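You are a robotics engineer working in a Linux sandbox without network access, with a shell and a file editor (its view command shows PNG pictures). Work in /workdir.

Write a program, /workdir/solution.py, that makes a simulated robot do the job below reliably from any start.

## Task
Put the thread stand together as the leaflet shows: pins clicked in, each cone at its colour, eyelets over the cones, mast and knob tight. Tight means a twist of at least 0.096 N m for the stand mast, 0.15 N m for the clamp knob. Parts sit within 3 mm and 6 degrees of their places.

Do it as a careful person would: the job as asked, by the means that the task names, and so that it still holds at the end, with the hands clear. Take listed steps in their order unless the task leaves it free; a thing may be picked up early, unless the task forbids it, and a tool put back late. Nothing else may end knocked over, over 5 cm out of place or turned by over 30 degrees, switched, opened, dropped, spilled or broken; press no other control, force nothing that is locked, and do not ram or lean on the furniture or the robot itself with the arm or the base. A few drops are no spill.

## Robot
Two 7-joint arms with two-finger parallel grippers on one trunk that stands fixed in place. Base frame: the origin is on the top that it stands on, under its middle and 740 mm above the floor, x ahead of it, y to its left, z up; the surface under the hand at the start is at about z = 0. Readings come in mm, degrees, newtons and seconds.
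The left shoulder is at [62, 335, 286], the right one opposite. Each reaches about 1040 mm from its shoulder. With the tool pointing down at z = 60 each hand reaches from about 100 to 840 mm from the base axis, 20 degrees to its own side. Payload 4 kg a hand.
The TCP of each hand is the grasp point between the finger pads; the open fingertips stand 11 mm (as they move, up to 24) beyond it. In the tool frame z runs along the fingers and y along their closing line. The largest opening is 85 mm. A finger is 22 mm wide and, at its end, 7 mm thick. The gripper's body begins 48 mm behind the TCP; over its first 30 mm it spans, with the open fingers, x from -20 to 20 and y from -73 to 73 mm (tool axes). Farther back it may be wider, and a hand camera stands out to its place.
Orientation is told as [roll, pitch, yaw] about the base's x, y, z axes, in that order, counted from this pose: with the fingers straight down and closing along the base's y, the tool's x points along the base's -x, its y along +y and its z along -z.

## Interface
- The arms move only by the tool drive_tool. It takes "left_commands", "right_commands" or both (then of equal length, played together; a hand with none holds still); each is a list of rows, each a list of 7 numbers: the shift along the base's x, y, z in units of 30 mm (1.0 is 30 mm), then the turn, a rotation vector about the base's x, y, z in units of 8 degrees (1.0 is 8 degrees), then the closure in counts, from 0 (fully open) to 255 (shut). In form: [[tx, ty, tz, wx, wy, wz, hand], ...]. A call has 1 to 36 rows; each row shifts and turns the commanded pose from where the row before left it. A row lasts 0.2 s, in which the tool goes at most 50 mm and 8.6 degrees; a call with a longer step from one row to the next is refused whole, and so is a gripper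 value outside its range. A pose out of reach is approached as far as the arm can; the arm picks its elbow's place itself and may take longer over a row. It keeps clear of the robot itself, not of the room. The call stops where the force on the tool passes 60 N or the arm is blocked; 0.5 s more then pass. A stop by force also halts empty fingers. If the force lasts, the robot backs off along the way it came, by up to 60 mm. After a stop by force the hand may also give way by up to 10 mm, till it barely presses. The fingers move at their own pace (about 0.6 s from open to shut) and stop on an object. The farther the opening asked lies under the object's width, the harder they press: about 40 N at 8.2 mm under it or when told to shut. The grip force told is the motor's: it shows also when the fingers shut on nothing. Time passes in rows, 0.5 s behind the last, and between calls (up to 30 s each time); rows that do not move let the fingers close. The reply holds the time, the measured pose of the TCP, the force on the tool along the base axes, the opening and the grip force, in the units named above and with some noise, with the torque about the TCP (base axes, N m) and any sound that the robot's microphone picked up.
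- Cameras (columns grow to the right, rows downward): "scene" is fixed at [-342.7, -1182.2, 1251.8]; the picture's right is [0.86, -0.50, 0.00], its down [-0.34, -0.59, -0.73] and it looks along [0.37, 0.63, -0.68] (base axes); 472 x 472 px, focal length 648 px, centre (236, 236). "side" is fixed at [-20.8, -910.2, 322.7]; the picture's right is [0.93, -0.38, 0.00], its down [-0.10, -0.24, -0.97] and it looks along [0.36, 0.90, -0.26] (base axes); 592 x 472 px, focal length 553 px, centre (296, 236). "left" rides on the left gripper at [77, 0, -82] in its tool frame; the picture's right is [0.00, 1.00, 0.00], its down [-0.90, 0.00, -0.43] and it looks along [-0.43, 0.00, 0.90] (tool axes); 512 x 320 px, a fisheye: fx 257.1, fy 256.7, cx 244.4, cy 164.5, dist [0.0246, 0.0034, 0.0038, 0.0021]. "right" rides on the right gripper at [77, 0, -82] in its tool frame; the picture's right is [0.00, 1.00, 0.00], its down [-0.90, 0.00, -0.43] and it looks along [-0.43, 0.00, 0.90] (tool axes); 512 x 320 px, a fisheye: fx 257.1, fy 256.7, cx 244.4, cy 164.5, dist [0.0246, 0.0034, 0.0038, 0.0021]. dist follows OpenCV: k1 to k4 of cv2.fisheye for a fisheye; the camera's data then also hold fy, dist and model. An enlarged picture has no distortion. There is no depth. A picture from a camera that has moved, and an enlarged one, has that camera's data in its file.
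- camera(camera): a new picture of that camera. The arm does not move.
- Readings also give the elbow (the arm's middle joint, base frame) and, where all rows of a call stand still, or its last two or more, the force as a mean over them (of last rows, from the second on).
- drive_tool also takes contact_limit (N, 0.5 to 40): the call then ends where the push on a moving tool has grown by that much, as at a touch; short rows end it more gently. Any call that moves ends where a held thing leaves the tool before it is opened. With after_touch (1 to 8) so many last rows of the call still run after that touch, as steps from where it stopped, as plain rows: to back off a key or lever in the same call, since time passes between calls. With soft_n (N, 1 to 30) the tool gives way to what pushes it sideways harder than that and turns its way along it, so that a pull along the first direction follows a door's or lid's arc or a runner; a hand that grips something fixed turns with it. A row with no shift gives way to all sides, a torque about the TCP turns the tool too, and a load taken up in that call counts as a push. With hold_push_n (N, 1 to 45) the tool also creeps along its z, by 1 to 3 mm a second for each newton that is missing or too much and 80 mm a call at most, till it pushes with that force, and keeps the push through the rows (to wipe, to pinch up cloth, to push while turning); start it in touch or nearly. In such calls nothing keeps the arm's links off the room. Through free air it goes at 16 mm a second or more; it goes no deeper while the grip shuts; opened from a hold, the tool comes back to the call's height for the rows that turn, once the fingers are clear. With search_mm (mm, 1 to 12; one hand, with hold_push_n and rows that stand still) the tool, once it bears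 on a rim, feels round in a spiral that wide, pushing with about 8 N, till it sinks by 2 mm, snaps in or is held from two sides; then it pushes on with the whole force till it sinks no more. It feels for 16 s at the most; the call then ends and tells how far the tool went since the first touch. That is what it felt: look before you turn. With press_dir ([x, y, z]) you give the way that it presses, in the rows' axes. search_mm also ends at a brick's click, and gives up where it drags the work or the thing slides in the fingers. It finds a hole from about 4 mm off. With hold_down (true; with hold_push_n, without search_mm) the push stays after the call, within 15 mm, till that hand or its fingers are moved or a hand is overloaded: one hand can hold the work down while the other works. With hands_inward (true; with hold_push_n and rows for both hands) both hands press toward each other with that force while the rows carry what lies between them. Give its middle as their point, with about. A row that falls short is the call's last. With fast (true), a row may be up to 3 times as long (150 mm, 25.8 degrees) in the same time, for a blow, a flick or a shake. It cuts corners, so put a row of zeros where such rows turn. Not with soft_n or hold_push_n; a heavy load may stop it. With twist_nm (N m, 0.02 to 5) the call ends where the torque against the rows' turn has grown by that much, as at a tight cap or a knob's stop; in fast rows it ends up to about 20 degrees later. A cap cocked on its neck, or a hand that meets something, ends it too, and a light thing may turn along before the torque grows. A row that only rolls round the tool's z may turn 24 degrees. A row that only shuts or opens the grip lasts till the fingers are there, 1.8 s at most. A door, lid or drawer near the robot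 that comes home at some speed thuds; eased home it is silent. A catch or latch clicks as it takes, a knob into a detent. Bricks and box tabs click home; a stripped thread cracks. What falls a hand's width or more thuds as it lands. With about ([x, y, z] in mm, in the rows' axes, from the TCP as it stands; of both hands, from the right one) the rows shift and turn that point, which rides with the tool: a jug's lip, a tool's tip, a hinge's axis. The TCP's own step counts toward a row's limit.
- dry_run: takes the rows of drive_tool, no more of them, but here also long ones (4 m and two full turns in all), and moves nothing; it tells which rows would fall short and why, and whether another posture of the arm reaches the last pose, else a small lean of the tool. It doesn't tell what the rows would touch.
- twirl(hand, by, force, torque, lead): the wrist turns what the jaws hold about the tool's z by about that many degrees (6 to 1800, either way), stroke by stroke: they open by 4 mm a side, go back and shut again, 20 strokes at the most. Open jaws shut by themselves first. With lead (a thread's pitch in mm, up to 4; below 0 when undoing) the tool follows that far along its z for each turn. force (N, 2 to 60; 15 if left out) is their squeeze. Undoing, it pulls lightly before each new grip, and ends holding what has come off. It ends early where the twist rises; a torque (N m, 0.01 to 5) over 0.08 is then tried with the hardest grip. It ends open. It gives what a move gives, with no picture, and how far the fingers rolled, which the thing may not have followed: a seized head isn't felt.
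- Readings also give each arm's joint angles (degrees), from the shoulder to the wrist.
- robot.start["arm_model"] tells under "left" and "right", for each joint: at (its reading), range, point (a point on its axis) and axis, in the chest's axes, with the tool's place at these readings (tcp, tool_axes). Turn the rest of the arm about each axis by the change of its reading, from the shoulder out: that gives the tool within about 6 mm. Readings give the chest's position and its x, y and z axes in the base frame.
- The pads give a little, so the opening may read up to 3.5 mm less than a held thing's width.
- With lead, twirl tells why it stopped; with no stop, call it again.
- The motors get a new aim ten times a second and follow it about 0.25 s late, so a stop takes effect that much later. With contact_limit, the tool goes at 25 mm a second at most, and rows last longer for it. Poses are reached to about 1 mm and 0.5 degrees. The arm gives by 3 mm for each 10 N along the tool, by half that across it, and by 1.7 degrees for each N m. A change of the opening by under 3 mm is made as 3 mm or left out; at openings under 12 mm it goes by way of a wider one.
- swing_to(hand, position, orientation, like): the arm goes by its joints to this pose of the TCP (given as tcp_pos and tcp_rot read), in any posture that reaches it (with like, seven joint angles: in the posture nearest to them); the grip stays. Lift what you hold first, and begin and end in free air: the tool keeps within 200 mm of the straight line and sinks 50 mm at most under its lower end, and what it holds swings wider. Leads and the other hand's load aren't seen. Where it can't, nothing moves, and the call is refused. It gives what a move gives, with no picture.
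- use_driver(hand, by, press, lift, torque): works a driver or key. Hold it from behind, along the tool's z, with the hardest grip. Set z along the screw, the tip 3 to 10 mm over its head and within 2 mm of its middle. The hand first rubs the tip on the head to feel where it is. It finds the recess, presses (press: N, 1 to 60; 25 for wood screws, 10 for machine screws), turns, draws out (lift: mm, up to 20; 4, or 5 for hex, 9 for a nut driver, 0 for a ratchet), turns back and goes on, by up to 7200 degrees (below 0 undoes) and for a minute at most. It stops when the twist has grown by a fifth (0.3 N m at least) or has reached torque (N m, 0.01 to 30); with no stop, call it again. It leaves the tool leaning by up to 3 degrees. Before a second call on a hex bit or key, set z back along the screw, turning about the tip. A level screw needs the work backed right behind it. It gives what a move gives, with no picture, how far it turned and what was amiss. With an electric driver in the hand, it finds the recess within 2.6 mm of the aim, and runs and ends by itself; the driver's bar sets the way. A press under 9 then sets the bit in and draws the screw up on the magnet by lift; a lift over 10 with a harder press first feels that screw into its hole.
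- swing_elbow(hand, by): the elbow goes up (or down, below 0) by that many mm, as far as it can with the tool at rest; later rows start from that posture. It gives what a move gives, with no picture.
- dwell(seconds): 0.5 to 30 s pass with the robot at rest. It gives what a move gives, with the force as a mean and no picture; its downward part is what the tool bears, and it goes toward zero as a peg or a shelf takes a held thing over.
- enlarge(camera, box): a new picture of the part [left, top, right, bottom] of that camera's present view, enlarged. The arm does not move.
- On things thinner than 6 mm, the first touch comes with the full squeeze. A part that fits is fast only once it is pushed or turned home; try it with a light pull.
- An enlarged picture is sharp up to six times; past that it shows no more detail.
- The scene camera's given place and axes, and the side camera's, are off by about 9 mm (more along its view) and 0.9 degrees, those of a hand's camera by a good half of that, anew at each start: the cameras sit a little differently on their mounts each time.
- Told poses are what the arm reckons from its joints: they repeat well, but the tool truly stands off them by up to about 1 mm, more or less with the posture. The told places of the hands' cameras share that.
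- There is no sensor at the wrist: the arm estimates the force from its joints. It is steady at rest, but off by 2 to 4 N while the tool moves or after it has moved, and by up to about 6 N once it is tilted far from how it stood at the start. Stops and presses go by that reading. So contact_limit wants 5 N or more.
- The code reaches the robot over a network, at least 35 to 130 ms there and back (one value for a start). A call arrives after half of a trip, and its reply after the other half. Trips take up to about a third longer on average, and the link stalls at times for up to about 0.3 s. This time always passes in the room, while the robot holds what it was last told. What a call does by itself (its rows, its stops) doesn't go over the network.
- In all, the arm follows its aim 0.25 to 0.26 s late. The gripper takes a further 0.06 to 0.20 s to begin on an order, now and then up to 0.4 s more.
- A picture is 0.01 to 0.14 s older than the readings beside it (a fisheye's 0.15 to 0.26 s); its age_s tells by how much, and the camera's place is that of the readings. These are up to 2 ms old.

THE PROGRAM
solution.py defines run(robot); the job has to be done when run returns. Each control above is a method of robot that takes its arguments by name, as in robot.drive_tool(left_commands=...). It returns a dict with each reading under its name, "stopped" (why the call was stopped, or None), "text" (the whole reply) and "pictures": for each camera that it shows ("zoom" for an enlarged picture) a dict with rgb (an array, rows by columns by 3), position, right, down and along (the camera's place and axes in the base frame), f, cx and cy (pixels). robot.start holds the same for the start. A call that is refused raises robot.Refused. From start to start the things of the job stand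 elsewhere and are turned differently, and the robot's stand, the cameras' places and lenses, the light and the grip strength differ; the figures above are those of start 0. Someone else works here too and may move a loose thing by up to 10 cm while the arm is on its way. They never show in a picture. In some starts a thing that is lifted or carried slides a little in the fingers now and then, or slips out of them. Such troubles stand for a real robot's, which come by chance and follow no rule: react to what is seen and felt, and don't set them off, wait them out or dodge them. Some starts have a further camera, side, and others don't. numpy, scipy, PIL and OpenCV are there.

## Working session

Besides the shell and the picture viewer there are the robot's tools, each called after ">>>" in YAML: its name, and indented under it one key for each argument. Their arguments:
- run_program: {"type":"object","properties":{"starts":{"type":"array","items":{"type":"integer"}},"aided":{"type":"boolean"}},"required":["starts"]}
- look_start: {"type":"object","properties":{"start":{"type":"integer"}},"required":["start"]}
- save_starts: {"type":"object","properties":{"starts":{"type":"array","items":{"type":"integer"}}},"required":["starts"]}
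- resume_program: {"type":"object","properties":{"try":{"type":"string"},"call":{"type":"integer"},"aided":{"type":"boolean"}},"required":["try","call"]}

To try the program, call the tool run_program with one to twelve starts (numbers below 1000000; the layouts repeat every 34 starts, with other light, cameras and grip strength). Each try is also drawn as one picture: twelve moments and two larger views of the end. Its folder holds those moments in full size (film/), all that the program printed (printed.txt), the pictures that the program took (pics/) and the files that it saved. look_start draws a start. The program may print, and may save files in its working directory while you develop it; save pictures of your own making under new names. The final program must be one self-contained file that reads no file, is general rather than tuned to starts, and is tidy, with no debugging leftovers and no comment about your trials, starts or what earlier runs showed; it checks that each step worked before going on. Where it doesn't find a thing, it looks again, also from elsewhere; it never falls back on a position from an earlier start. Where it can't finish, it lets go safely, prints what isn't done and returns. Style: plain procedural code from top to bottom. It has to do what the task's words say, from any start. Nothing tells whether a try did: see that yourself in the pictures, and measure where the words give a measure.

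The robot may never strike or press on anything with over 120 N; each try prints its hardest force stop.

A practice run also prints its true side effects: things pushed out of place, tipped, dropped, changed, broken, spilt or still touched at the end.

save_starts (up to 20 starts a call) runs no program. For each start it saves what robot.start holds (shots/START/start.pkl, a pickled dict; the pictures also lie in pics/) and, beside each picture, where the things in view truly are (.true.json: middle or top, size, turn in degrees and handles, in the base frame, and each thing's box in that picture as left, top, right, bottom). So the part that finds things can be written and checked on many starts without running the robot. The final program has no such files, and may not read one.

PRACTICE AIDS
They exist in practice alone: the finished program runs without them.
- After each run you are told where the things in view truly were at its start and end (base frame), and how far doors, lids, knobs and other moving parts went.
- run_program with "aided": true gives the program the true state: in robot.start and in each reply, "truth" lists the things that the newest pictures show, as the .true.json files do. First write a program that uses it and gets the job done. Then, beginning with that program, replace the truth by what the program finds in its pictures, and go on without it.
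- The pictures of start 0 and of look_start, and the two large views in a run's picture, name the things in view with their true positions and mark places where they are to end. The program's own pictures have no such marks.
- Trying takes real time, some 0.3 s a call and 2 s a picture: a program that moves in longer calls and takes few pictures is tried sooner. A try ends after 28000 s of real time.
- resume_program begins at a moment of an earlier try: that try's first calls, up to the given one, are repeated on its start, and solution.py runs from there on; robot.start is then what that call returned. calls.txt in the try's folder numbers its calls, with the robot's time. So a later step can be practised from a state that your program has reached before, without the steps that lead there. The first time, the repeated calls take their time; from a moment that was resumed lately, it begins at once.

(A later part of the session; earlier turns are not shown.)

```bash
cd /workdir; cat src/60_search.py src/65_grip.py
```

```text
def screens_for(job, thing):
    """The turned parts near a thing that may hide some of it, and the wood round the foot of what stands in the rack."""
    place = pose_of(job, thing)[0]
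    screens = [(SHAPES[near["kind"]], pose_of(job, near)) for near in job["things"]
               if near is not thing and near["on"] and "round" in SHAPES[near["kind"]]
               and np.linalg.norm((pose_of(job, near)[0] - place)[:2]) < 250.0]
    return screens + [(RACK_WOOD, upright(*place[:2]))] * (thing["on"] == "rack")


def raise_hands(job):
    """Lift both hands, untwist the wrists and bring each in front of its own column."""
    for hand in HANDS:
        place, axes = tool_pose(job, hand)
        drive(job, hand, [(np.r_[place[:2], max(place[2], 430.0)], axes)])
    for hand in HANDS:
        place, axes = aimed_pose(job, hand)
        roll = (job["now"][hand + "_joint angles"] * job["mirror"][hand])[6]
        drive(job, hand, [(place, turn([0, 0, roll * k / 4]) @ axes) for k in (1, 2, 3)])
        drive(job, hand, arcs(job, hand, [polar(job, hand, aimed_pose(job, hand)), np.array([0.0, 300.0, 780.0, 0, 0, 0])]))


def empty_hands(job):
    """The hands that hold nothing, with their fingers set to open wide on the next move."""
    hands = [hand for hand in HANDS if not held_by(job, hand)]
    job["closure"].update(dict.fromkeys(hands, 0.0))
    return hands


def overview(job, variant):
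    """Pictures of the whole table from high above; each variant is taken from other places."""
    swing, twist = ((0.0, 0.0), (-14.0, 65.0), (-28.0, -65.0))[variant % 3]
    pictures = []
    for hand in empty_hands(job):
        ease_arm(job, hand)
        outward = np.sign(job["shoulder"][hand][1])
        poses = [from_polar(job, hand, outward * (bearing + swing), radius, 735.0, twist, pitch if variant % 3 == 0 else 0.0)
                 for bearing, radius, pitch in ((0, 300, 0), (0, 435, 20), (-28, 462, 20), (-55, 352, 0))]
        if variant % 3:
            poses = [from_polar(job, hand, outward * 25.0, 290.0, 700.0, twist)] + poses
        make_room(job, hand, poses)
        for pose in poses:
            if clearance(job, pose, 85.0, obstacles(job)) > 20.0:
                with contextlib.suppress(Mishap):
                    travel(job, hand, pose)
                    pictures.append(take_picture(job, hand))
    return pictures


def take_stock(job, view, things, least=0.55):
    """Seek the things in a view of the table. Those that are found stand on the table from then on."""
    for thing in things:
        thing["on"] = None
    for thing in things:
        pose, sure = spot(job, view, thing["kind"], obstacles(job))
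        if sure > least:
            thing.update(pose=pose, on="table")


def find_edges(job, view):
    """Note the table's edges as outward normals and distances. Beyond the far ones there may be walls."""
    wood = cv2.morphologyEx((layer(view, "wood", 0) > 0.7).astype(np.uint8), cv2.MORPH_OPEN, np.ones((7, 7), np.uint8))
    _, labels, sizes, _ = cv2.connectedComponentsWithStats(wood)
    top = view["grid"][labels == 1 + sizes[1:, cv2.CC_STAT_AREA].argmax()]
    slant = cv2.minAreaRect(top[:, :2].astype(np.float32))[2]
    job["edges"] = []
    for normal, along, _ in (turn([0, 0, slant + 90 * k]).T for k in range(4)):
        strips = np.round(top @ along / 20.0)
        job["edges"].append((normal, np.median([(top[strips == strip] @ normal).max() for strip in np.unique(strips)])))
    job["walls"] = [(normal, level + 10.0) for normal, level in job["edges"] if level > 300.0 and normal[0] > -0.5]


def calibrate(job, hand):
    """Look at the base from many sides, near and far, to learn how this hand's camera sits."""
    base, pictures = job["base"], []
    middle, along = out_of(base["pose"], np.array([0, 14, 20.0])), base["pose"][1][:, 0]
    bearing = heading(middle - job["shoulder"][hand])
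    views = [(middle + offset * along, tool_axes(bearing + 180.0 + twist, pitch), distance) for offset, twist, distance, pitch in (
        (0, 0, 300, 0), (70, -80, 260, 0), (-70, -80, 160, 0), (0, 0, 150, 0), (0, 0, 200, -22), (70, 80, 160, 0), (-70, 80, 260, 0), (0, 0, 280, 15))]
    views = [(aim, (aim - distance * axes[:, 2], axes)) for aim, axes, distance in views]
    views = [(aim, pose) for aim, pose in views if posture(job, hand, pose)[2] > 0.0 and clearance(job, pose, 85.0, obstacles(job)) > 30.0]
    if len(views) < 3:
        raise Mishap(f"the {hand} hand cannot get a good look at the base")
    make_room(job, hand, [pose for _, pose in views])
    for aim, pose in views:
        travel(job, hand, pose)
        pictures.append(take_picture(job, hand, aim + np.outer([-60, 60], along), 70))
    pose = base["pose"]
    for count in (1, 3, len(pictures)):
        pose, miss = fit_mount(job, hand, pictures[:count], pose)
    if miss > 1.5:
        raise Mishap(f"the {hand} camera's pictures of the base do not agree")
    base["pose"] = pose


def mark_colours(view, base):
    """The colours of the base's marks, in the order of its seats."""
    cells = [(out_of(base, box_points([x - 8, -38.5, BASE_TOP], [x + 8, -38.5, BASE_TOP], 4.0)) - view["grid"][0, 0]) / CELL for x in SEATS]
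    return max(itertools.permutations(COLOURS), key=lambda colours: sum(
        sample(layer(view, colour, BASE_TOP), mark[None, :, 1::-1]).mean() for colour, mark in zip(colours, cells)))


def survey(job, variant):
    """Calibrate both cameras and find everything on the table."""
    pictures = overview(job, variant)
    fixtures = [thing for thing in job["things"] if thing["kind"] in ("base", "leaflet", "rack")]
    view = table_view(job, pictures, *TABLE_REACH)
    find_edges(job, view)
    take_stock(job, view, fixtures, 0.1)
    if job["base"]["on"] is None:
        raise Mishap("the base is not to be seen")
    for hand in HANDS[::-1]:
        calibrate(job, hand)
    view = table_view(job, pictures, *TABLE_REACH)
    find_edges(job, view)
    take_stock(job, view, [thing for thing in job["things"] if thing["kind"] not in ("pin", "mast")])
    if any(thing["on"] is None for thing in fixtures):
        raise Mishap("the base, the rack or the leaflet is not to be seen")
    job["colours"] = mark_colours(view, job["base"]["pose"])
    racked = [thing for thing in job["things"] if thing["kind"] in ("pin", "mast")]
    for thing, x in zip(racked, (*RACK_PINS, RACK_MAST)):
        home = joined(fixtures[2]["pose"], upright(x, 0, 6))
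        thing.update(pose=home, home=home, on="rack")


def look_round(job, point, reach):
    """Pictures of what is within some reach of a point, from up to three sides."""
    points, tours, pictures = obstacles(job), [], []
    for hand in empty_hands(job):
        bearing, tour = heading(point - job["shoulder"][hand]), []
        for twist in (-95.0, 0.0, 95.0):
            turns = [turn([0, 0, bearing]) @ turn([0, -lean, 0]) @ tool_axes(180.0 + twist) for lean in (0.0, -15.0, 15.0, -30.0, 30.0)]
            options = [[(point + axes @ [aside, 0.0, -distance], axes)] for axes in turns for distance, aside in ((215, 50), (305, 60), (255, 0))]
            tour.append(easiest(job, hand, options, 85.0, points, limit=100.0))
        tours.append((sum(cost for _, cost in tour), hand, [poses[0] for poses, _ in tour if poses]))
    for _, hand, poses in sorted(tours, key=lambda tour: tour[0]):
        for pose in poses if len(pictures) < 2 else []:
            with contextlib.suppress(Mishap):
                ease_arm(job, hand)
                make_room(job, hand, poses)
                travel(job, hand, pose)
                pictures.append(take_picture(job, hand, point, reach))
    return pictures


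def seen_in_place(job, thing, seat):
    """Whether a missing thing is at its seat, perched on the pin there, or still in the rack. If so, it counts as being there."""
    shape, guesses = SHAPES[thing["kind"]], []
    if seat is not None and thing.get("taken"):
        guesses.append((joined(job["base"]["pose"], upright(*seat)), "stand"))
        if grip_of(thing)["entry"] == PIN_TOP:
            guesses.append((joined(job["base"]["pose"], upright(*seat[:2], PIN_TOP)), "table"))
    if "home" in thing:
        guesses.append((thing["home"], "rack"))
    for pose, on in guesses:
        pictures = look_round(job, middle_of(shape, pose), 25.0 + shape["size"] / 2.0)
        screens = screens_for(job, {"pose": pose, "on": "rack" if on == "rack" else None})
        found, share = fit_freely(job, pictures, shape, pose, 5.0, screens)
        if share > 0.55 and (on == "table" or math.dist(found[0][:2], pose[0][:2]) < 3.5):
            thing.update(pose=upright(*seat) if on == "stand" else pose if on == "rack" else found, on=on)
            return True
    return False


def spot_lost(job, pictures, low, high, kind, tried=()):
    """Where a lost thing is on a stretch of the table, away from the poses that were tried, and how sure that is.

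    Known things that it could be taken for are left out of the pictures. A cone's colour is only met on the leaflet."""
    known = [thing for thing in job["things"] if thing["on"] not in (None, *HANDS) and thing is not job["base"]
             and ("cone" not in kind or thing["kind"] == "leaflet")]
    taken = np.vstack(trunk_parts(job) + [out_of(pose, SHAPES[kind]["solid"]) for pose in tried])
    return spot(job, table_view(job, pictures, low, high, known), kind, taken, kind != "base")


def seek_near(job, thing, point):
    """Seek a thing round a point, and again more closely where it seems to lie. Gives its pose there and how sure that is.

    A place at which it was found before, but could not be taken, counts for less."""
    kind, shape, found = thing["kind"], SHAPES[thing["kind"]], (None, 0.0)
    point = np.r_[point[:2], BASE_TOP]
    for reach in np.array([150.0, 50.0]) + shape["size"] / 2.0:
        pictures = look_round(job, point, reach)
        if not pictures:
            break
        rivals = [spot_lost(job, pictures, point - reach, point + reach, kind)]
        if found[0]:
            pose, share = fit_freely(job, pictures, shape, found[0], 5.0)
            rivals.append((pose, min((found[1] + share) / 2.0, share)))
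        found = max(rivals, key=lambda entry: entry[1])
        if found[1] < 0.15:
            break
        point = middle_of(shape, found[0])
        if found[1] > 0.85 and found[0][1][2, 2] > 0.999:
            break
    return found[0], found[1] * 0.75 ** sum(np.linalg.norm(point - place) < 15.0 for place in thing.get("finds", []))


def find_again(job, thing, seat=None):
    """Seek a thing that is not where it was: round its last place first, then all over the table from new places."""
    kind, shape = thing["kind"], SHAPES[thing["kind"]]
    finds = [(None, 0.0) if thing["pose"] is None else seek_near(job, thing, middle_of(shape, thing["pose"]))]
    if finds[0][1] < 0.7 and thing["pose"] is not None and seen_in_place(job, thing, seat):
        return
    for _ in range(2):
        if max(sure for _, sure in finds) > FOUND:
            break
        job["overviews"] += 1
        pictures, tried = overview(job, job["overviews"]), [pose for pose, sure in finds if sure > 0.15]
        for _ in range(2):
            pose, sure = spot_lost(job, pictures, *TABLE_REACH, kind, tried)
            if sure < 0.2 or finds[-1][1] > FOUND:
                break
            finds.append(seek_near(job, thing, middle_of(shape, pose)))
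            tried.append(pose)
    pose, sure = max(finds, key=lambda entry: entry[1])
    if sure < 0.15:
        raise Mishap(f"the {kind} is not to be found")
    thing.update(pose=pose, on="table", finds=thing.get("finds", []) + [middle_of(shape, pose)])


def look_at(job, hand, thing, width, least):
    """Fit a resting thing in an enlarged picture. It counts as lost if too little of it is there."""
    shape, screens = SHAPES[thing["kind"]], screens_for(job, thing)
    picture = take_picture(job, hand, out_of(thing["pose"], shape["solid"]), width + 4.0)
    pose, share = fit_on_table(job, [picture], shape, thing["pose"], width, screens)
    if share < least:
        thing["on"] = None
        raise Mishap(f"the {thing['kind']} is not where it was")
    if thing is job["base"] and share > 0.7:
        pose, _ = refine_pose(job, [picture], shape, pose, np.eye(6)[[0, 1, 2, 5]], screens, 1.5)
    thing["pose"] = pose


def find_ring(job, hand, centre, radius, width):
    """The middle of a level ring-shaped edge near a point, or None."""
    picture = take_picture(job, hand, centre, radius + width + 8.0)
    pose, share = fit_on_table(job, [picture], {"edges": circle([0, 0, 0], radius, 40), "round": True}, upright(*centre), width)
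    return pose[0] if share > 0.6 else None


def confirm(job, hand, thing):
    """Check that a thing is at its seat. Gives its pose as seen, in the stand's frame."""
    shape, pose = SHAPES[thing["kind"]], pose_of(job, thing)
    picture = take_picture(job, hand, out_of(pose, shape["solid"]), 12.0)
    droops = (0.0, 8.5) if thing["kind"] == "bar" else (0.0,)
    seen, share = max((fit_freely(job, [picture], shape, joined(pose, (0.14 * droop * UP, turn([droop, 0, 0]))), 3.0, screens_for(job, thing))
                       for droop in droops), key=lambda entry: entry[1])
    if share < 0.5:
        thing.update(pose=pose, on=None)
        raise Mishap(f"the {thing['kind']} is not to be seen at its seat")
    return relative(job["base"]["pose"], seen)


FOUND = 0.4
TABLE_REACH = ((-200.0, -720.0), (940.0, 720.0))
RACK_WOOD = {"profile": [(20, 0), (20, 32)]}


def fit_held(job, picture, kind, grip):
    """How a thing sits in the hand, also after sliding or tipping in the fingers, and the share of its edges met.

    Of two fits that meet as many edges, the one nearer to how it sat before is believed."""
    tool, shape = picture["tool"], SHAPES[kind]
    was, pinch = joined(tool, grip), out_of(tool, np.array([0.0, 0.0, 12.0]))
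    across, aside, down = np.pad([np.cross(UP, tool[1][:, 1]), tool[1][:, 1], -UP], [(0, 0), (0, 3)])
    tips = [] if kind == "knob" else [about(axis, pinch, was) for axis in (tool[1][:, 1], np.cross(was[1][:, 2], tool[1][:, 1]))]
    swing, count = (2.4, 7) if kind != "bar" and was[1][2, 2] > 0.9 else (30.0, 31)
    sought = np.array([aside, down, across, *tips[:1]])
    grids = [np.linspace(-2.0, 2.0, 9), np.linspace(-2.0, 2.0, 7), [-2.0, 0.0, 2.0], np.linspace(-swing, swing, count)]
    best = (was, 0.0, -1.0)
    for slide in (None, *np.arange(0.0, 37.0, 4.0), -4.0, -8.0):
        pose = was if slide is None else search_pose(job, [picture], shape, nudged(was, slide * down), sought, grids[:len(sought)])
        for freedoms in ([aside, down, *tips], [across, aside, down, *tips], [across, aside, down, *tips]):
            pose, share = refine_pose(job, [picture], shape, pose, np.array(freedoms), reach=1.5)
            strayed = (out_of(pose, into(was, pinch)) - pinch) @ across[:3]
            tipped = np.degrees(np.linalg.norm(pose[1][:, 2] - was[1][:, 2])) / swing
            belief = share + 0.04 * (across is freedoms[0]) - 0.008 * strayed ** 2 - 0.15 * tipped ** 2 - 0.04 * bool(slide)
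            best = max(best, (pose, share, belief), key=lambda entry: entry[2])
        if best[1] > 0.87:
            break
    return relative(tool, best[0]), best[1]


def fit_held_pad(job, picture, grip):
    """The same for a felt pad, which the fingers squash and which tips easily between them."""
    tool, shape = picture["tool"], SHAPES["pad"]
    middle, closing = out_of(joined(tool, grip), 4.5 * UP), tool[1][:, 1]
    normal = unit(np.cross(np.cross(closing, (tool[1] @ grip[1])[:, 2]), closing))
    axes = np.stack([np.cross(closing, normal), closing * (picture["opening"] + 0.3) / 58.0, normal], axis=1)
    grids = [np.linspace(-2.0, 2.0, 7), np.linspace(-4.0, 4.0, 11), np.linspace(-6.0, 6.0, 13), np.linspace(-6.0, 6.0, 5)]
    best = (None, 0.0, -1.0)
    for tipped in (None, 0.0, 14.0, -14.0, 28.0, -28.0, 42.0, -42.0):
        tipping = turn((tipped or 0.0) * closing)
        pose = (middle - 4.5 * tipping @ normal, tipping @ axes)
        freedoms = np.array([*np.pad([closing, np.cross(UP, closing), UP], [(0, 0), (0, 3)]), about(closing, middle, pose)])
        if tipped is not None:
            pose = search_pose(job, [picture], shape, pose, freedoms, grids)
        freedoms = np.pad(freedoms, [(0, 1), (0, 1)]) + np.diag([0, 0, 0, 0, 1.0], 2)[:5]
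        for reach in (1.5, 1.0):
            pose, share = refine_pose(job, [picture], shape, pose, freedoms, reach=reach)
        best = max(best, (pose, share, share - 0.001 * abs(tipped or 0.0)), key=lambda entry: entry[2])
        if best[1] > 0.9:
            break
    return relative(tool, (best[0][0], unit(best[0][1].T).T)), best[1]


def measure_grip(job, hand):
    """Look how the held thing sits in the hand now. Gives the share of its edges that were met."""
    thing = held_by(job, hand)
    solid = solid_of(job, thing)
    picture = take_picture(job, hand, np.vstack([solid, solid - 20.0 * UP]), 8.0)
    grip, share = fit_held_pad(job, picture, thing["pose"]) if thing["kind"] == "pad" else fit_held(job, picture, thing["kind"], thing["pose"])
    if share > 0.55:
        thing["pose"] = grip
    return share
```

```bash
cd /workdir; cat src/68_plan.py src/70_handle.py
```

```text
def grip_of(thing):
    return GRIPS[thing["kind"].split()[-1]]


def held_as(thing, tool):
    """A resting thing's pose in the tool's frame. A pin's ends are alike: the one nearer the hand counts as its top."""
    grip = relative(tool, thing["pose"])
    return joined(grip, (100.0 * UP, turn([180, 0, 0]))) if thing["kind"] == "pin" and grip[1][2, 2] > 0.0 else grip


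def level_pitch(grip):
    """The pitch of the tool at which what it holds stands upright."""
    return heading([-grip[1][2, 2], grip[1][0, 2]])


def holding_pose(target, grip):
    """The tool's pose that brings a thing, held at the grip's pose in the tool's frame, to the target."""
    axes = target[1] @ grip[1].T
    return target[0] - axes @ grip[0], axes


def grasp_pose(point, depth, width, yaw, pitch):
    """The tool's pose that pinches a point with the fingertips some depth under it. Leaning, it uses their low corner."""
    axes, lean = tool_axes(yaw, pitch), math.radians(abs(pitch))
    inward = min(11.0, depth / max(2.0 * math.sin(lean), 1e-6))
    contact = [-np.sign(pitch) * (11.0 - inward), 0.0, fingertip(width) - (depth - inward * math.sin(lean)) / math.cos(lean)]
    return point - axes @ contact, axes


def pick_options(job, thing, pitch):
    """Ways to take a thing, in groups that hold it alike, each with the floor under the fingers.

    A way is the tool's pose in the grip, lifted, and on the approach."""
    grip, shape, pose = grip_of(thing), SHAPES[thing["kind"]], pose_of(job, thing)
    standing, bearing = pose[1][2, 2] > 0.8, heading(pose[1][:, 2 if "round" in shape else 1])
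    yaw_groups = [np.arange(0.0, 360.0, 15.0)] if "round" in shape and abs(pose[1][2, 2]) > 0.99 else [[bearing], [bearing + 180.0]]
    groups = []
    for contact, yaws in itertools.product([grip["contact"]] if standing else grip["lying"], yaw_groups):
        point = out_of(pose, np.array([0.0, grip["aside"], contact]))
        floor = floor_under(job, point)
        depth = min(grip["depth"], point[2] - floor - 1.5) if standing else min(14.0, point[2] - floor - 0.5)
        grasps = [grasp_pose(point, depth, grip["width"], yaw, pitch) for yaw in yaws]
        if depth > 2.0 and gap_to_blocks(hand_blocks(grip["open"]), into(grasps[0], out_of(pose, shape["solid"]))) > 2.0:
            groups.append((floor, [[grasp, shifted(grasp, LIFT * UP), *(shifted(grasp, 32.0 * UP - back * grasp[1][:, 2]) for back in (0, 35, 70))]
                                   for grasp in grasps]))
    return groups


def shortfall(thing, grip, seat):
    """How far above its seat a thing must be let go, so that the pin through it does not meet the hand."""
    pin = SHAPES["pin"]["solid"] + [0, 0, 5.0 - seat[2]] if grip_of(thing)["entry"] == PIN_TOP else np.zeros((0, 3))
    return next(short for short in np.arange(0.0, 200.0) if gap_to_blocks(hand_blocks(85.0), out_of(grip, pin - short * UP)) > 3.0)


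def seat_options(job, thing, grip, seat):
    """Ways to seat a held thing: for each the tool's pose as it lets go, as the thing enters, and above the whole stand."""
    target, entry = joined(job["base"]["pose"], upright(*seat)), grip_of(thing)["entry"]
    above = max(entry, *(part["pose"][0][2] + SHAPES[part["kind"]]["blocks"][:, 5].max() for part in seated(job) + [job["base"]]))
    rises = (shortfall(thing, grip, seat), entry - seat[2] + HOVER, above - seat[2] + 35.0)
    yaws = np.arange(0.0, 360.0, 15.0) if "round" in SHAPES[thing["kind"]] else [0.0]
    poses = [holding_pose((target[0], turn([0, 0, yaw]) @ target[1]), grip) for yaw in yaws]
    return [[shifted(pose, rise * UP) for rise in rises] for pose in poses]


def can_erect(job, hand, rod):
    """Whether the arm reaches a lying rod with the hand leaning toward its top, so that it can be turned upright."""
    ways = [way for pitch in (-40.0, 40.0) for _, group in pick_options(job, rod, pitch) for way in group]
    return any(abs(level_pitch(held_as(rod, way[0]))) < 60.0 and min(posture(job, hand, pose)[2] for pose in way) > 25.0 for way in ways)


def table_options(job, hand, thing, grip, pitch):
    """Ways to put a held thing down on a free spot of the table: for each the tool's pose there and above."""
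    taken, options = cKDTree(obstacles(job, [thing])[:, :2]), []
    for radius in (340.0, 420.0, 500.0, 580.0, 660.0):
        spots = np.array([from_polar(job, hand, bearing, radius, WRIST)[0] for bearing in range(-64, 65, 4)])
        room = np.min([taken.query(spots[:, :2])[0], *(level - spots @ normal - 40.0 for normal, level in job["edges"])], axis=0)
        for yaw in np.arange(0.0, 360.0, 30.0) if room.max() > 55.0 else ():
            axes = tool_axes(yaw, pitch)
            solid = out_of(grip, SHAPES[thing["kind"]]["solid"]) @ axes.T
            place = spots[room.argmax()] - np.r_[solid[:, :2].mean(axis=0), solid[:, 2].min()]
            there = dict(thing, on="table", pose=joined((place, axes), grip))
            if taken.query((solid + place)[::3, :2])[0].min() > 25.0 and (
                    thing["kind"] not in RODS or there["pose"][1][2, 2] > 0.8 or can_erect(job, hand, there)):
                options.append([(place, axes), (place + LIFT * UP, axes)])
    return options


def shove_options(thing, way, length):
    """Ways to push a thing along with the shut fingers: for each the tool's poses from the end back to above the start."""
    solid, options = out_of(thing["pose"], SHAPES[thing["kind"]]["solid"]), []
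    low, high = solid.min(axis=0), solid.max(axis=0)
    point = np.r_[(low + high)[:2] / 2.0, max(low[2] + 1.0, (low + high)[2] / 2.0 - 10.0)]
    for yaw, aside, pitch in itertools.product((0.0, 90.0, 180.0, 270.0), (0.0, 6.0, -6.0, 11.5, -11.5), (0.0, 12.0, -12.0, 28.0, -28.0)):
        axes = tool_axes(heading(way) + yaw, pitch)
        place = point + aside * np.cross(UP, way) + 11.0 * abs(axes[2, 0]) * UP - fingertip(0.0) * axes[:, 2]
        starts = ((place - back * way, axes) for back in itertools.count(np.ptp(solid @ way) / 2.0 + 14.0, 4.0))
        start = next(pose for pose in starts if gap_to_blocks(hand_blocks(0.0), into(pose, solid)) > 5.0)
        options.append([shifted(start, shift) for shift in (*np.linspace(length * way, 0.0, 6), 40.0 * UP, 110.0 * UP)])
    return options


def shoves(job, thing, points):
    """Directions and lengths of pushes that give a thing more room among the points, best first. A lying one should not roll."""
    solid, taken, pushes = solid_of(job, thing), cKDTree(points), []
    axis = thing["pose"][1][:, 2]
    for way in (turn([0, 0, heading(axis) + bearing])[:, 0] for bearing in range(0, 360, 30)):
        crowding = []
        for length in np.arange(0.0, 271.0, 30.0):
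            moved = solid + length * way
            gaps = np.min([taken.query(moved)[0], *(level - moved @ normal - 30.0 for normal, level in job["edges"])], axis=0)
            crowding.append(np.exp(-gaps / 25.0).mean())
            if crowding[-1] > 1.15 * crowding[0] + 0.03:
                break
            if length > 30.0 and crowding[-1] < 0.9 * crowding[0]:
                pushes.append((crowding[-1] + length / 1500.0 + 0.2 * abs(np.cross(axis, way)[2]), way, length))
    return [push[1:] for push in sorted(pushes, key=lambda push: push[0])]


def lean_cost(pitch):
    return 5.0 * (abs(pitch) > 3.0) + 0.4 * abs(pitch) + (pitch / 12.0) ** 2 + 0.15 * max(0.0, -pitch)


def plan_place(job, hand, thing, grip, seat, limit=np.inf):
    """The best way (or None) to bring a held thing to its seat or, with no seat, to the table, and the strain of that.

    On the table it is to stand as nearly upright as the hand can turn it, but a rod that was lying is laid down again."""
    level, rod, opening = level_pitch(grip), thing["kind"] in RODS, grip_of(thing)["open"] - 4.0
    if seat is not None:
        cost = lean_cost(level) + (0.0 if abs(level) < grip_of(thing)["lean"] + 4.0 else 60.0 if rod and abs(level) < 72.0 else np.inf)
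        points = obstacles(job, [thing, job["base"]] + seated(job, seat))
        if cost >= limit:
            return None, np.inf
        poses, more = easiest(job, hand, seat_options(job, thing, grip, seat), opening, points, BASE_TOP, limit - cost)
        return poses, cost + more if poses else np.inf
    wanted, best = level - 90.0 * np.sign(level) if rod and abs(level) > 20.0 else level, (None, limit)
    for pitch in np.unique(np.clip(wanted * np.linspace(0.0, 1.0, 7), -45.0, 55.0))[::-1 if wanted > 0 else 1]:
        cost = lean_cost(pitch) + 3.0 * abs(wanted - pitch) + 100.0 * (abs(wanted - pitch) > 25.0)
        if cost < best[1]:
            poses, more = easiest(job, hand, table_options(job, hand, thing, grip, pitch), opening, obstacles(job, [thing]), 0.0, best[1] - cost)
            best = (poses, cost + more) if poses else best
    return best


def plan(job, thing, seat):
    """The least strain with which a thing is taken and placed, and the hand and the two ways for that."""
    best = (np.inf, None, None, None)
    if seat is not None and thing["kind"] not in RODS and thing["pose"][1][2, 2] < 0.97:
        return best
    points = {0.0: obstacles(job, [thing]), BASE_TOP: obstacles(job, [thing, job["base"]])}
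    for pitch in sorted(np.arange(-70.0, 71.0, 5.0), key=lean_cost):
        cost = lean_cost(pitch)
        for (floor, group), hand in itertools.product(pick_options(job, thing, pitch) if cost < best[0] else [], HANDS):
            picking, more = easiest(job, hand, group, grip_of(thing)["open"], points[floor], floor, best[0] - cost)
            placing, last = plan_place(job, hand, thing, held_as(thing, picking[0]), seat, best[0] - cost - more) if picking else (None, 0.0)
            if placing:
                best = (cost + more + last, hand, picking, placing)
    return best


PIN_TOP, HOVER, LIFT = 105.0, 3.5, 95.0
RODS = ("pin", "mast")
GRIPS = {kind: dict(zip(("contact", "depth", "aside", "lying", "width", "open", "lean", "entry", "ring", "dip"), values)) for kind, values in {
    "pin": (82.0, 18.5, 0.0, (16.0, 30.0, 44.0, 56.0, 70.0, 84.0), 8.0, 28.0, 15.0, BASE_TOP, 4.5, 8.0),
    "pad": (6.5, 5.0, 0.0, (4.5,), 43.0, 74.0, 40.0, PIN_TOP, 3.0, 6.5),
    "insert": (12.0, 6.0, 0.0, (10.0,), 34.0, 54.0, 40.0, PIN_TOP, 3.0, 8.0),
    "cone": (58.0, 6.0, 0.0, (42.0, 56.0), 46.8, 68.0, 40.0, PIN_TOP, None, 8.0),
    "mast": (180.0, 22.4, 0.0, (70.0, 110.0, 145.0, 180.0), 16.0, 36.0, 0.0, 34.0, 3.0, 7.0),
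    "bar": (6.0, 4.5, -24.3, (5.0,), 14.0, 36.0, 30.0, 242.0, 2.1, 8.0),
    "knob": (10.0, 6.5, 0.0, (8.0,), 25.6, 48.0, 0.0, 242.0, 2.1, 5.0)}.items()}


def close_on(job, hand, thing):
    """Shut the fingers. Tells whether they have met a thing of the right width; if not, they open again."""
    grip = grip_of(thing)
    reply = set_opening(job, hand, 0.0)
    if abs(reply[hand + "_opening"] - grip["width"]) < 3.0 + 0.12 * grip["width"] and reply[hand + "_gripper_force"] > SLACK_GRIP:
        return True
    set_opening(job, hand, grip["open"])
    return False


def ease_grip(job, hand):
    """A firm grip squashes a pad's hole. Ease it, while the pad still lies, till it is only just held."""
    for count in range(4):
        if count:
            set_opening(job, hand, 64.0)
            set_opening(job, hand, 0.0)
        reply = set_opening(job, hand, PAD_OPENING)
        if abs(reply[hand + "_opening"] - PAD_OPENING - 0.5) < 1.0 and reply[hand + "_gripper_force"] > 1.0:
            return


def pick(job, hand, thing, poses):
    """Take a thing, with a look at it from afar and one from close by, and lift it clear."""
    was, least = thing["pose"], 0.45 if thing["pose"][1][2, 2] > 0.999 else 0.3
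    job["closure"][hand] = closure_for(grip_of(thing)["open"])
    travel(job, hand, poses[-1])
    for width, rises in ((4.0 if thing["on"] == "rack" else 9.0, (32.0, 12.0)), (2.5, (12.0, 0.0))):
        look_at(job, hand, thing, width, least)
        grasp = joined(thing["pose"], relative(was, poses[0]))
        touched = lead(job, hand, [shifted(grasp, rise * UP) for rise in rises], step=5.0, still=REST, contact_limit=8.0)
        if touched and tool_pose(job, hand)[0][2] > grasp[0][2] + 2.0:
            break
        settle(job, hand, shifted(grasp, rises[-1] * UP + touched * UP))
    place, axes = held_as(thing, tool_pose(job, hand))
    if tool_pose(job, hand)[0][2] > grasp[0][2] + 2.5 or not close_on(job, hand, thing):
        thing["on"] = None
        job["shunned"][hand].append(grasp)
        nudge(job, hand, 60.0 * UP, step=15.0)
        raise Mishap(f"the fingers did not get round the {thing['kind']}")
    if thing["kind"] == "pad":
        ease_grip(job, hand)
    thing.update(on=hand, pose=(place * [1, 0, 1], axes), taken=True, finds=[])
    nudge(job, hand, 32.0 * UP, step=6.0)
    lead(job, hand, [shifted(grasp, LIFT * UP)], step=20.0, still=2)
    measure_grip(job, hand)


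def put_down(job, hand):
    """Set the held thing down on a free spot of the table, where it has to be sought afresh."""
    thing = held_by(job, hand)
    for _ in range(2):
        poses, _ = plan_place(job, hand, thing, thing["pose"], None)
        if poses is None:
            raise Mishap(f"there is no place to put the {thing['kind']} down")
        make_room(job, hand, poses)
        travel(job, hand, poses[-1])
        measure_grip(job, hand)
    lead(job, hand, [shifted(poses[0], -2.0 * UP)], step=4.0, still=1, contact_limit=6.0)
    thing.update({"pose": pose_of(job, thing), "on": None, "at tip": False})
    set_opening(job, hand, grip_of(thing)["open"])
    lead(job, hand, [poses[-1]], step=10.0)


def step_aside(job, hand, thing, over, centre):
    """A shift from the pose over a point, away from the camera's side, after which nothing in the hand hides that point."""
    shape, toward = SHAPES[thing["kind"]], unit(over[1][:, 0] * [1, 1, 0])
    extent, points = (shape["solid"] @ joined(over, thing["pose"])[1].T @ toward).max(), centre + ring(8.0, 0.0)
    for distance in np.arange(11.0, 60.0, 5.0):
        tool = shifted(over, 6.0 * UP - (extent + distance) * toward)
        eye, held = hand_camera(job, hand, tool)["place"], joined(tool, thing["pose"])
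        hidden = hidden_by_fingers({"tool": tool, "opening": job["now"][hand + "_opening"]}, points, eye).any()
        if not hidden and not ("round" in shape and hidden_by_part(shape["profile"], into(held, points), into(held, eye), 1.0).any()):
            break
    return tool[0] - over[0]


def bring_over(job, hand, thing, seat):
    """Carry the held thing to its seat, and measure the seat and the grip. Gives the thing's pose as it meets the entry."""
    grip = grip_of(thing)
    poses, _ = plan_place(job, hand, thing, thing["pose"], seat)
    planned = relative(job["base"]["pose"], joined(poses[-1], thing["pose"]))
    make_room(job, hand, poses)
    travel(job, hand, poses[-1])
    look_at(job, hand, job["base"], 9.0, 0.4)
    measure_grip(job, hand)
    entry = joined(job["base"]["pose"], (np.r_[seat[:2], grip["entry"]], planned[1]))
    high = holding_pose(joined(job["base"]["pose"], planned), thing["pose"])
    if not grip["ring"] or (thing["kind"] in RODS and level_pitch(thing["pose"]) < -32.0):
        lead(job, hand, [high], step=15.0)
        return entry
    over = holding_pose(shifted(entry, HOVER * UP), thing["pose"])
    beside = step_aside(job, hand, thing, over, entry[0])
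    lead(job, hand, [shifted(high, beside), shifted(over, beside)], step=20.0, still=REST)
    found = find_ring(job, hand, entry[0], grip["ring"], 4.0)
    entry = entry if found is None else (found, entry[1])
    lead(job, hand, [holding_pose(shifted(entry, (HOVER + 6.0) * UP), thing["pose"])], step=15.0)
    return entry


def thread_on(job, hand, thing, entry):
    """Lower the held thing till it has entered. Where it meets a rim, look at the grip again and try gently to the side.

    A leaning hand's camera judges distance poorly, so the tries then spread farther along its view."""
    closing, spread = unit(holding_pose(entry, thing["pose"])[1][:, 1] * [1, 1, 0]), 1.0 + abs(level_pitch(thing["pose"])) / 14.0
    tries = sorted(((1.6 * i + 0.8 * j, 1.4 * j) for i in range(-6, 7) for j in range(-2, 3)), key=lambda aside: math.hypot(aside[0] / spread, aside[1]))
    for count, (along, across) in enumerate(tries[:1] + tries[:19]):
        start = holding_pose(shifted(entry, along * np.cross(closing, UP) + across * closing + HOVER * UP), thing["pose"])
        lead(job, hand, [start], step=10.0, still=2)
        settle(job, hand, start, thing["pose"][0])
        nudge(job, hand, -(HOVER + grip_of(thing)["dip"]) * UP, step=1.0, still=2, contact_limit=5.0)
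        sunk = entry[0][2] - pose_of(job, thing)[0][2]
        if sunk > 3.0:
            return
        nudge(job, hand, (sunk + HOVER + 16.0 * (count % 5 == 0)) * UP, step=8.0, still=REST * (count % 5 == 0))
        if count % 5 == 0:
            measure_grip(job, hand)
    raise Mishap(f"the {thing['kind']} does not go on")


def thread_pad(job, hand, pad, entry):
    """Put a pad over its pin's tip in one quick move and look whether it went on, or came loose there.

    A miss shifts it in the fingers. The next try then aims a little to the side, if need be with a new grip."""
    was, misses = pad["pose"], pad.get("misses", 0)
    aside = holding_pose(entry, was)[1] @ PAD_AIMS[misses % len(PAD_AIMS)]
    start = holding_pose(shifted(entry, np.r_[aside[:2], 1.5]), was)
    lead(job, hand, [shifted(start, 0.5 * UP)], step=5.0, still=2)
    settle(job, hand, start, was[0], 0.2)
    pad["at tip"] = True
    reply = drive(job, hand, [shifted(aimed_pose(job, hand), -(1.5 + grip_of(pad)["dip"]) * UP)], still=2)
    share = measure_grip(job, hand)
    place, axes = pose_of(job, pad)
    if (entry[0][2] - place[2] > 2.5 and axes[2, 2] > 0.94) if share > 0.55 else reply[hand + "_gripper_force"] < SLACK_GRIP:
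        pad["pose"] = was
        return
    pad["misses"] = misses + 1
    lead(job, hand, [shifted(start, 10.0 * UP)], step=2.0, still=REST)
    if measure_grip(job, hand) < 0.9 or misses % 2 or pose_of(job, pad)[1][2, 2] < 0.995:
        job["shunned"][hand].append(start)
        put_down(job, hand)
    raise Mishap("the pad missed its pin")


def let_go(job, hand, thing, seat):
    """Open the fingers round a seated thing and draw them up clear of it."""
    thing.update(on="stand", pose=upright(*seat))
    nudge(job, hand, max(0.0, tool_pose(job, hand)[0][2] - aimed_pose(job, hand)[0][2]) * UP, contact_limit=40.0)
    set_opening(job, hand, grip_of(thing)["open"] - 4.0)
    top = max(grip_of(thing)["entry"], seat[2] + SHAPES[thing["kind"]]["blocks"][:, 5].max())
    nudge(job, hand, (top + 60.0 - aimed_pose(job, hand)[0][2]) * UP, step=15.0, still=REST)


def reach_in(job, hands, options, opening, without, guide):
    """Bring the handiest of some empty hands to a pose at a thing that guides it, after a look at that thing.

    Each option lists that pose and the approach to it. Gives the hand and the option's poses as corrected."""
    choices = [(*easiest(job, hand, options, opening, obstacles(job, without, None if len(hands) > 1 else other(hand)), BASE_TOP), hand) for hand in hands]
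    poses, _, hand = min(choices, key=lambda entry: entry[1])
    if poses is None:
        raise Mishap(f"no hand gets to its place at the {guide['kind']}")
    if len(hands) > 1:
        ease_arm(job, hand)
        make_room(job, hand, poses)
    job["closure"][hand], was = closure_for(opening), guide["pose"]
    travel(job, hand, poses[-1])
    look_at(job, hand, guide, 6.0, 0.3)
    poses = [joined(guide["pose"], relative(was, pose)) for pose in poses]
    if lead(job, hand, poses[::-1], step=5.0, still=2, contact_limit=8.0):
        job["shunned"][hand].append(poses[0])
        raise Mishap(f"the {hand} hand met something at the {guide['kind']}")
    settle(job, hand, poses[0])
    return hand, poses


def shove(job, thing):
    """Push a thing that no hand can take to where it has more room. Either way it has to be sought afresh."""
    hands, without = empty_hands(job), [thing] + [job["base"]] * bool(solid_of(job, thing)[:, 2].min() > 12.0)
    points = obstacles(job, without)
    for way, length in shoves(job, thing, points):
        options = shove_options(thing, way, length)
        if any(easiest(job, hand, options, 0.0, points, BASE_TOP)[0] for hand in hands):
            hand, _ = reach_in(job, hands, options, 0.0, without, thing)
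            thing.update(pose=shifted(thing["pose"], length * way), on=None, finds=[])
            nudge(job, hand, 12.0 * UP - 5.0 * way, step=4.0)
            nudge(job, hand, 80.0 * UP, step=15.0)
            return
    thing["on"] = None
    raise Mishap(f"no hand can take the {thing['kind']}")


PAD_OPENING = 53.0
PAD_AIMS = [(0.0, 0.0, 0.0), (0.0, 0.0, 0.0), (0.0, 0.8, 0.0), (0.0, -0.8, 0.0), (0.8, 0.0, 0.0), (-0.8, 0.0, 0.0)]
```

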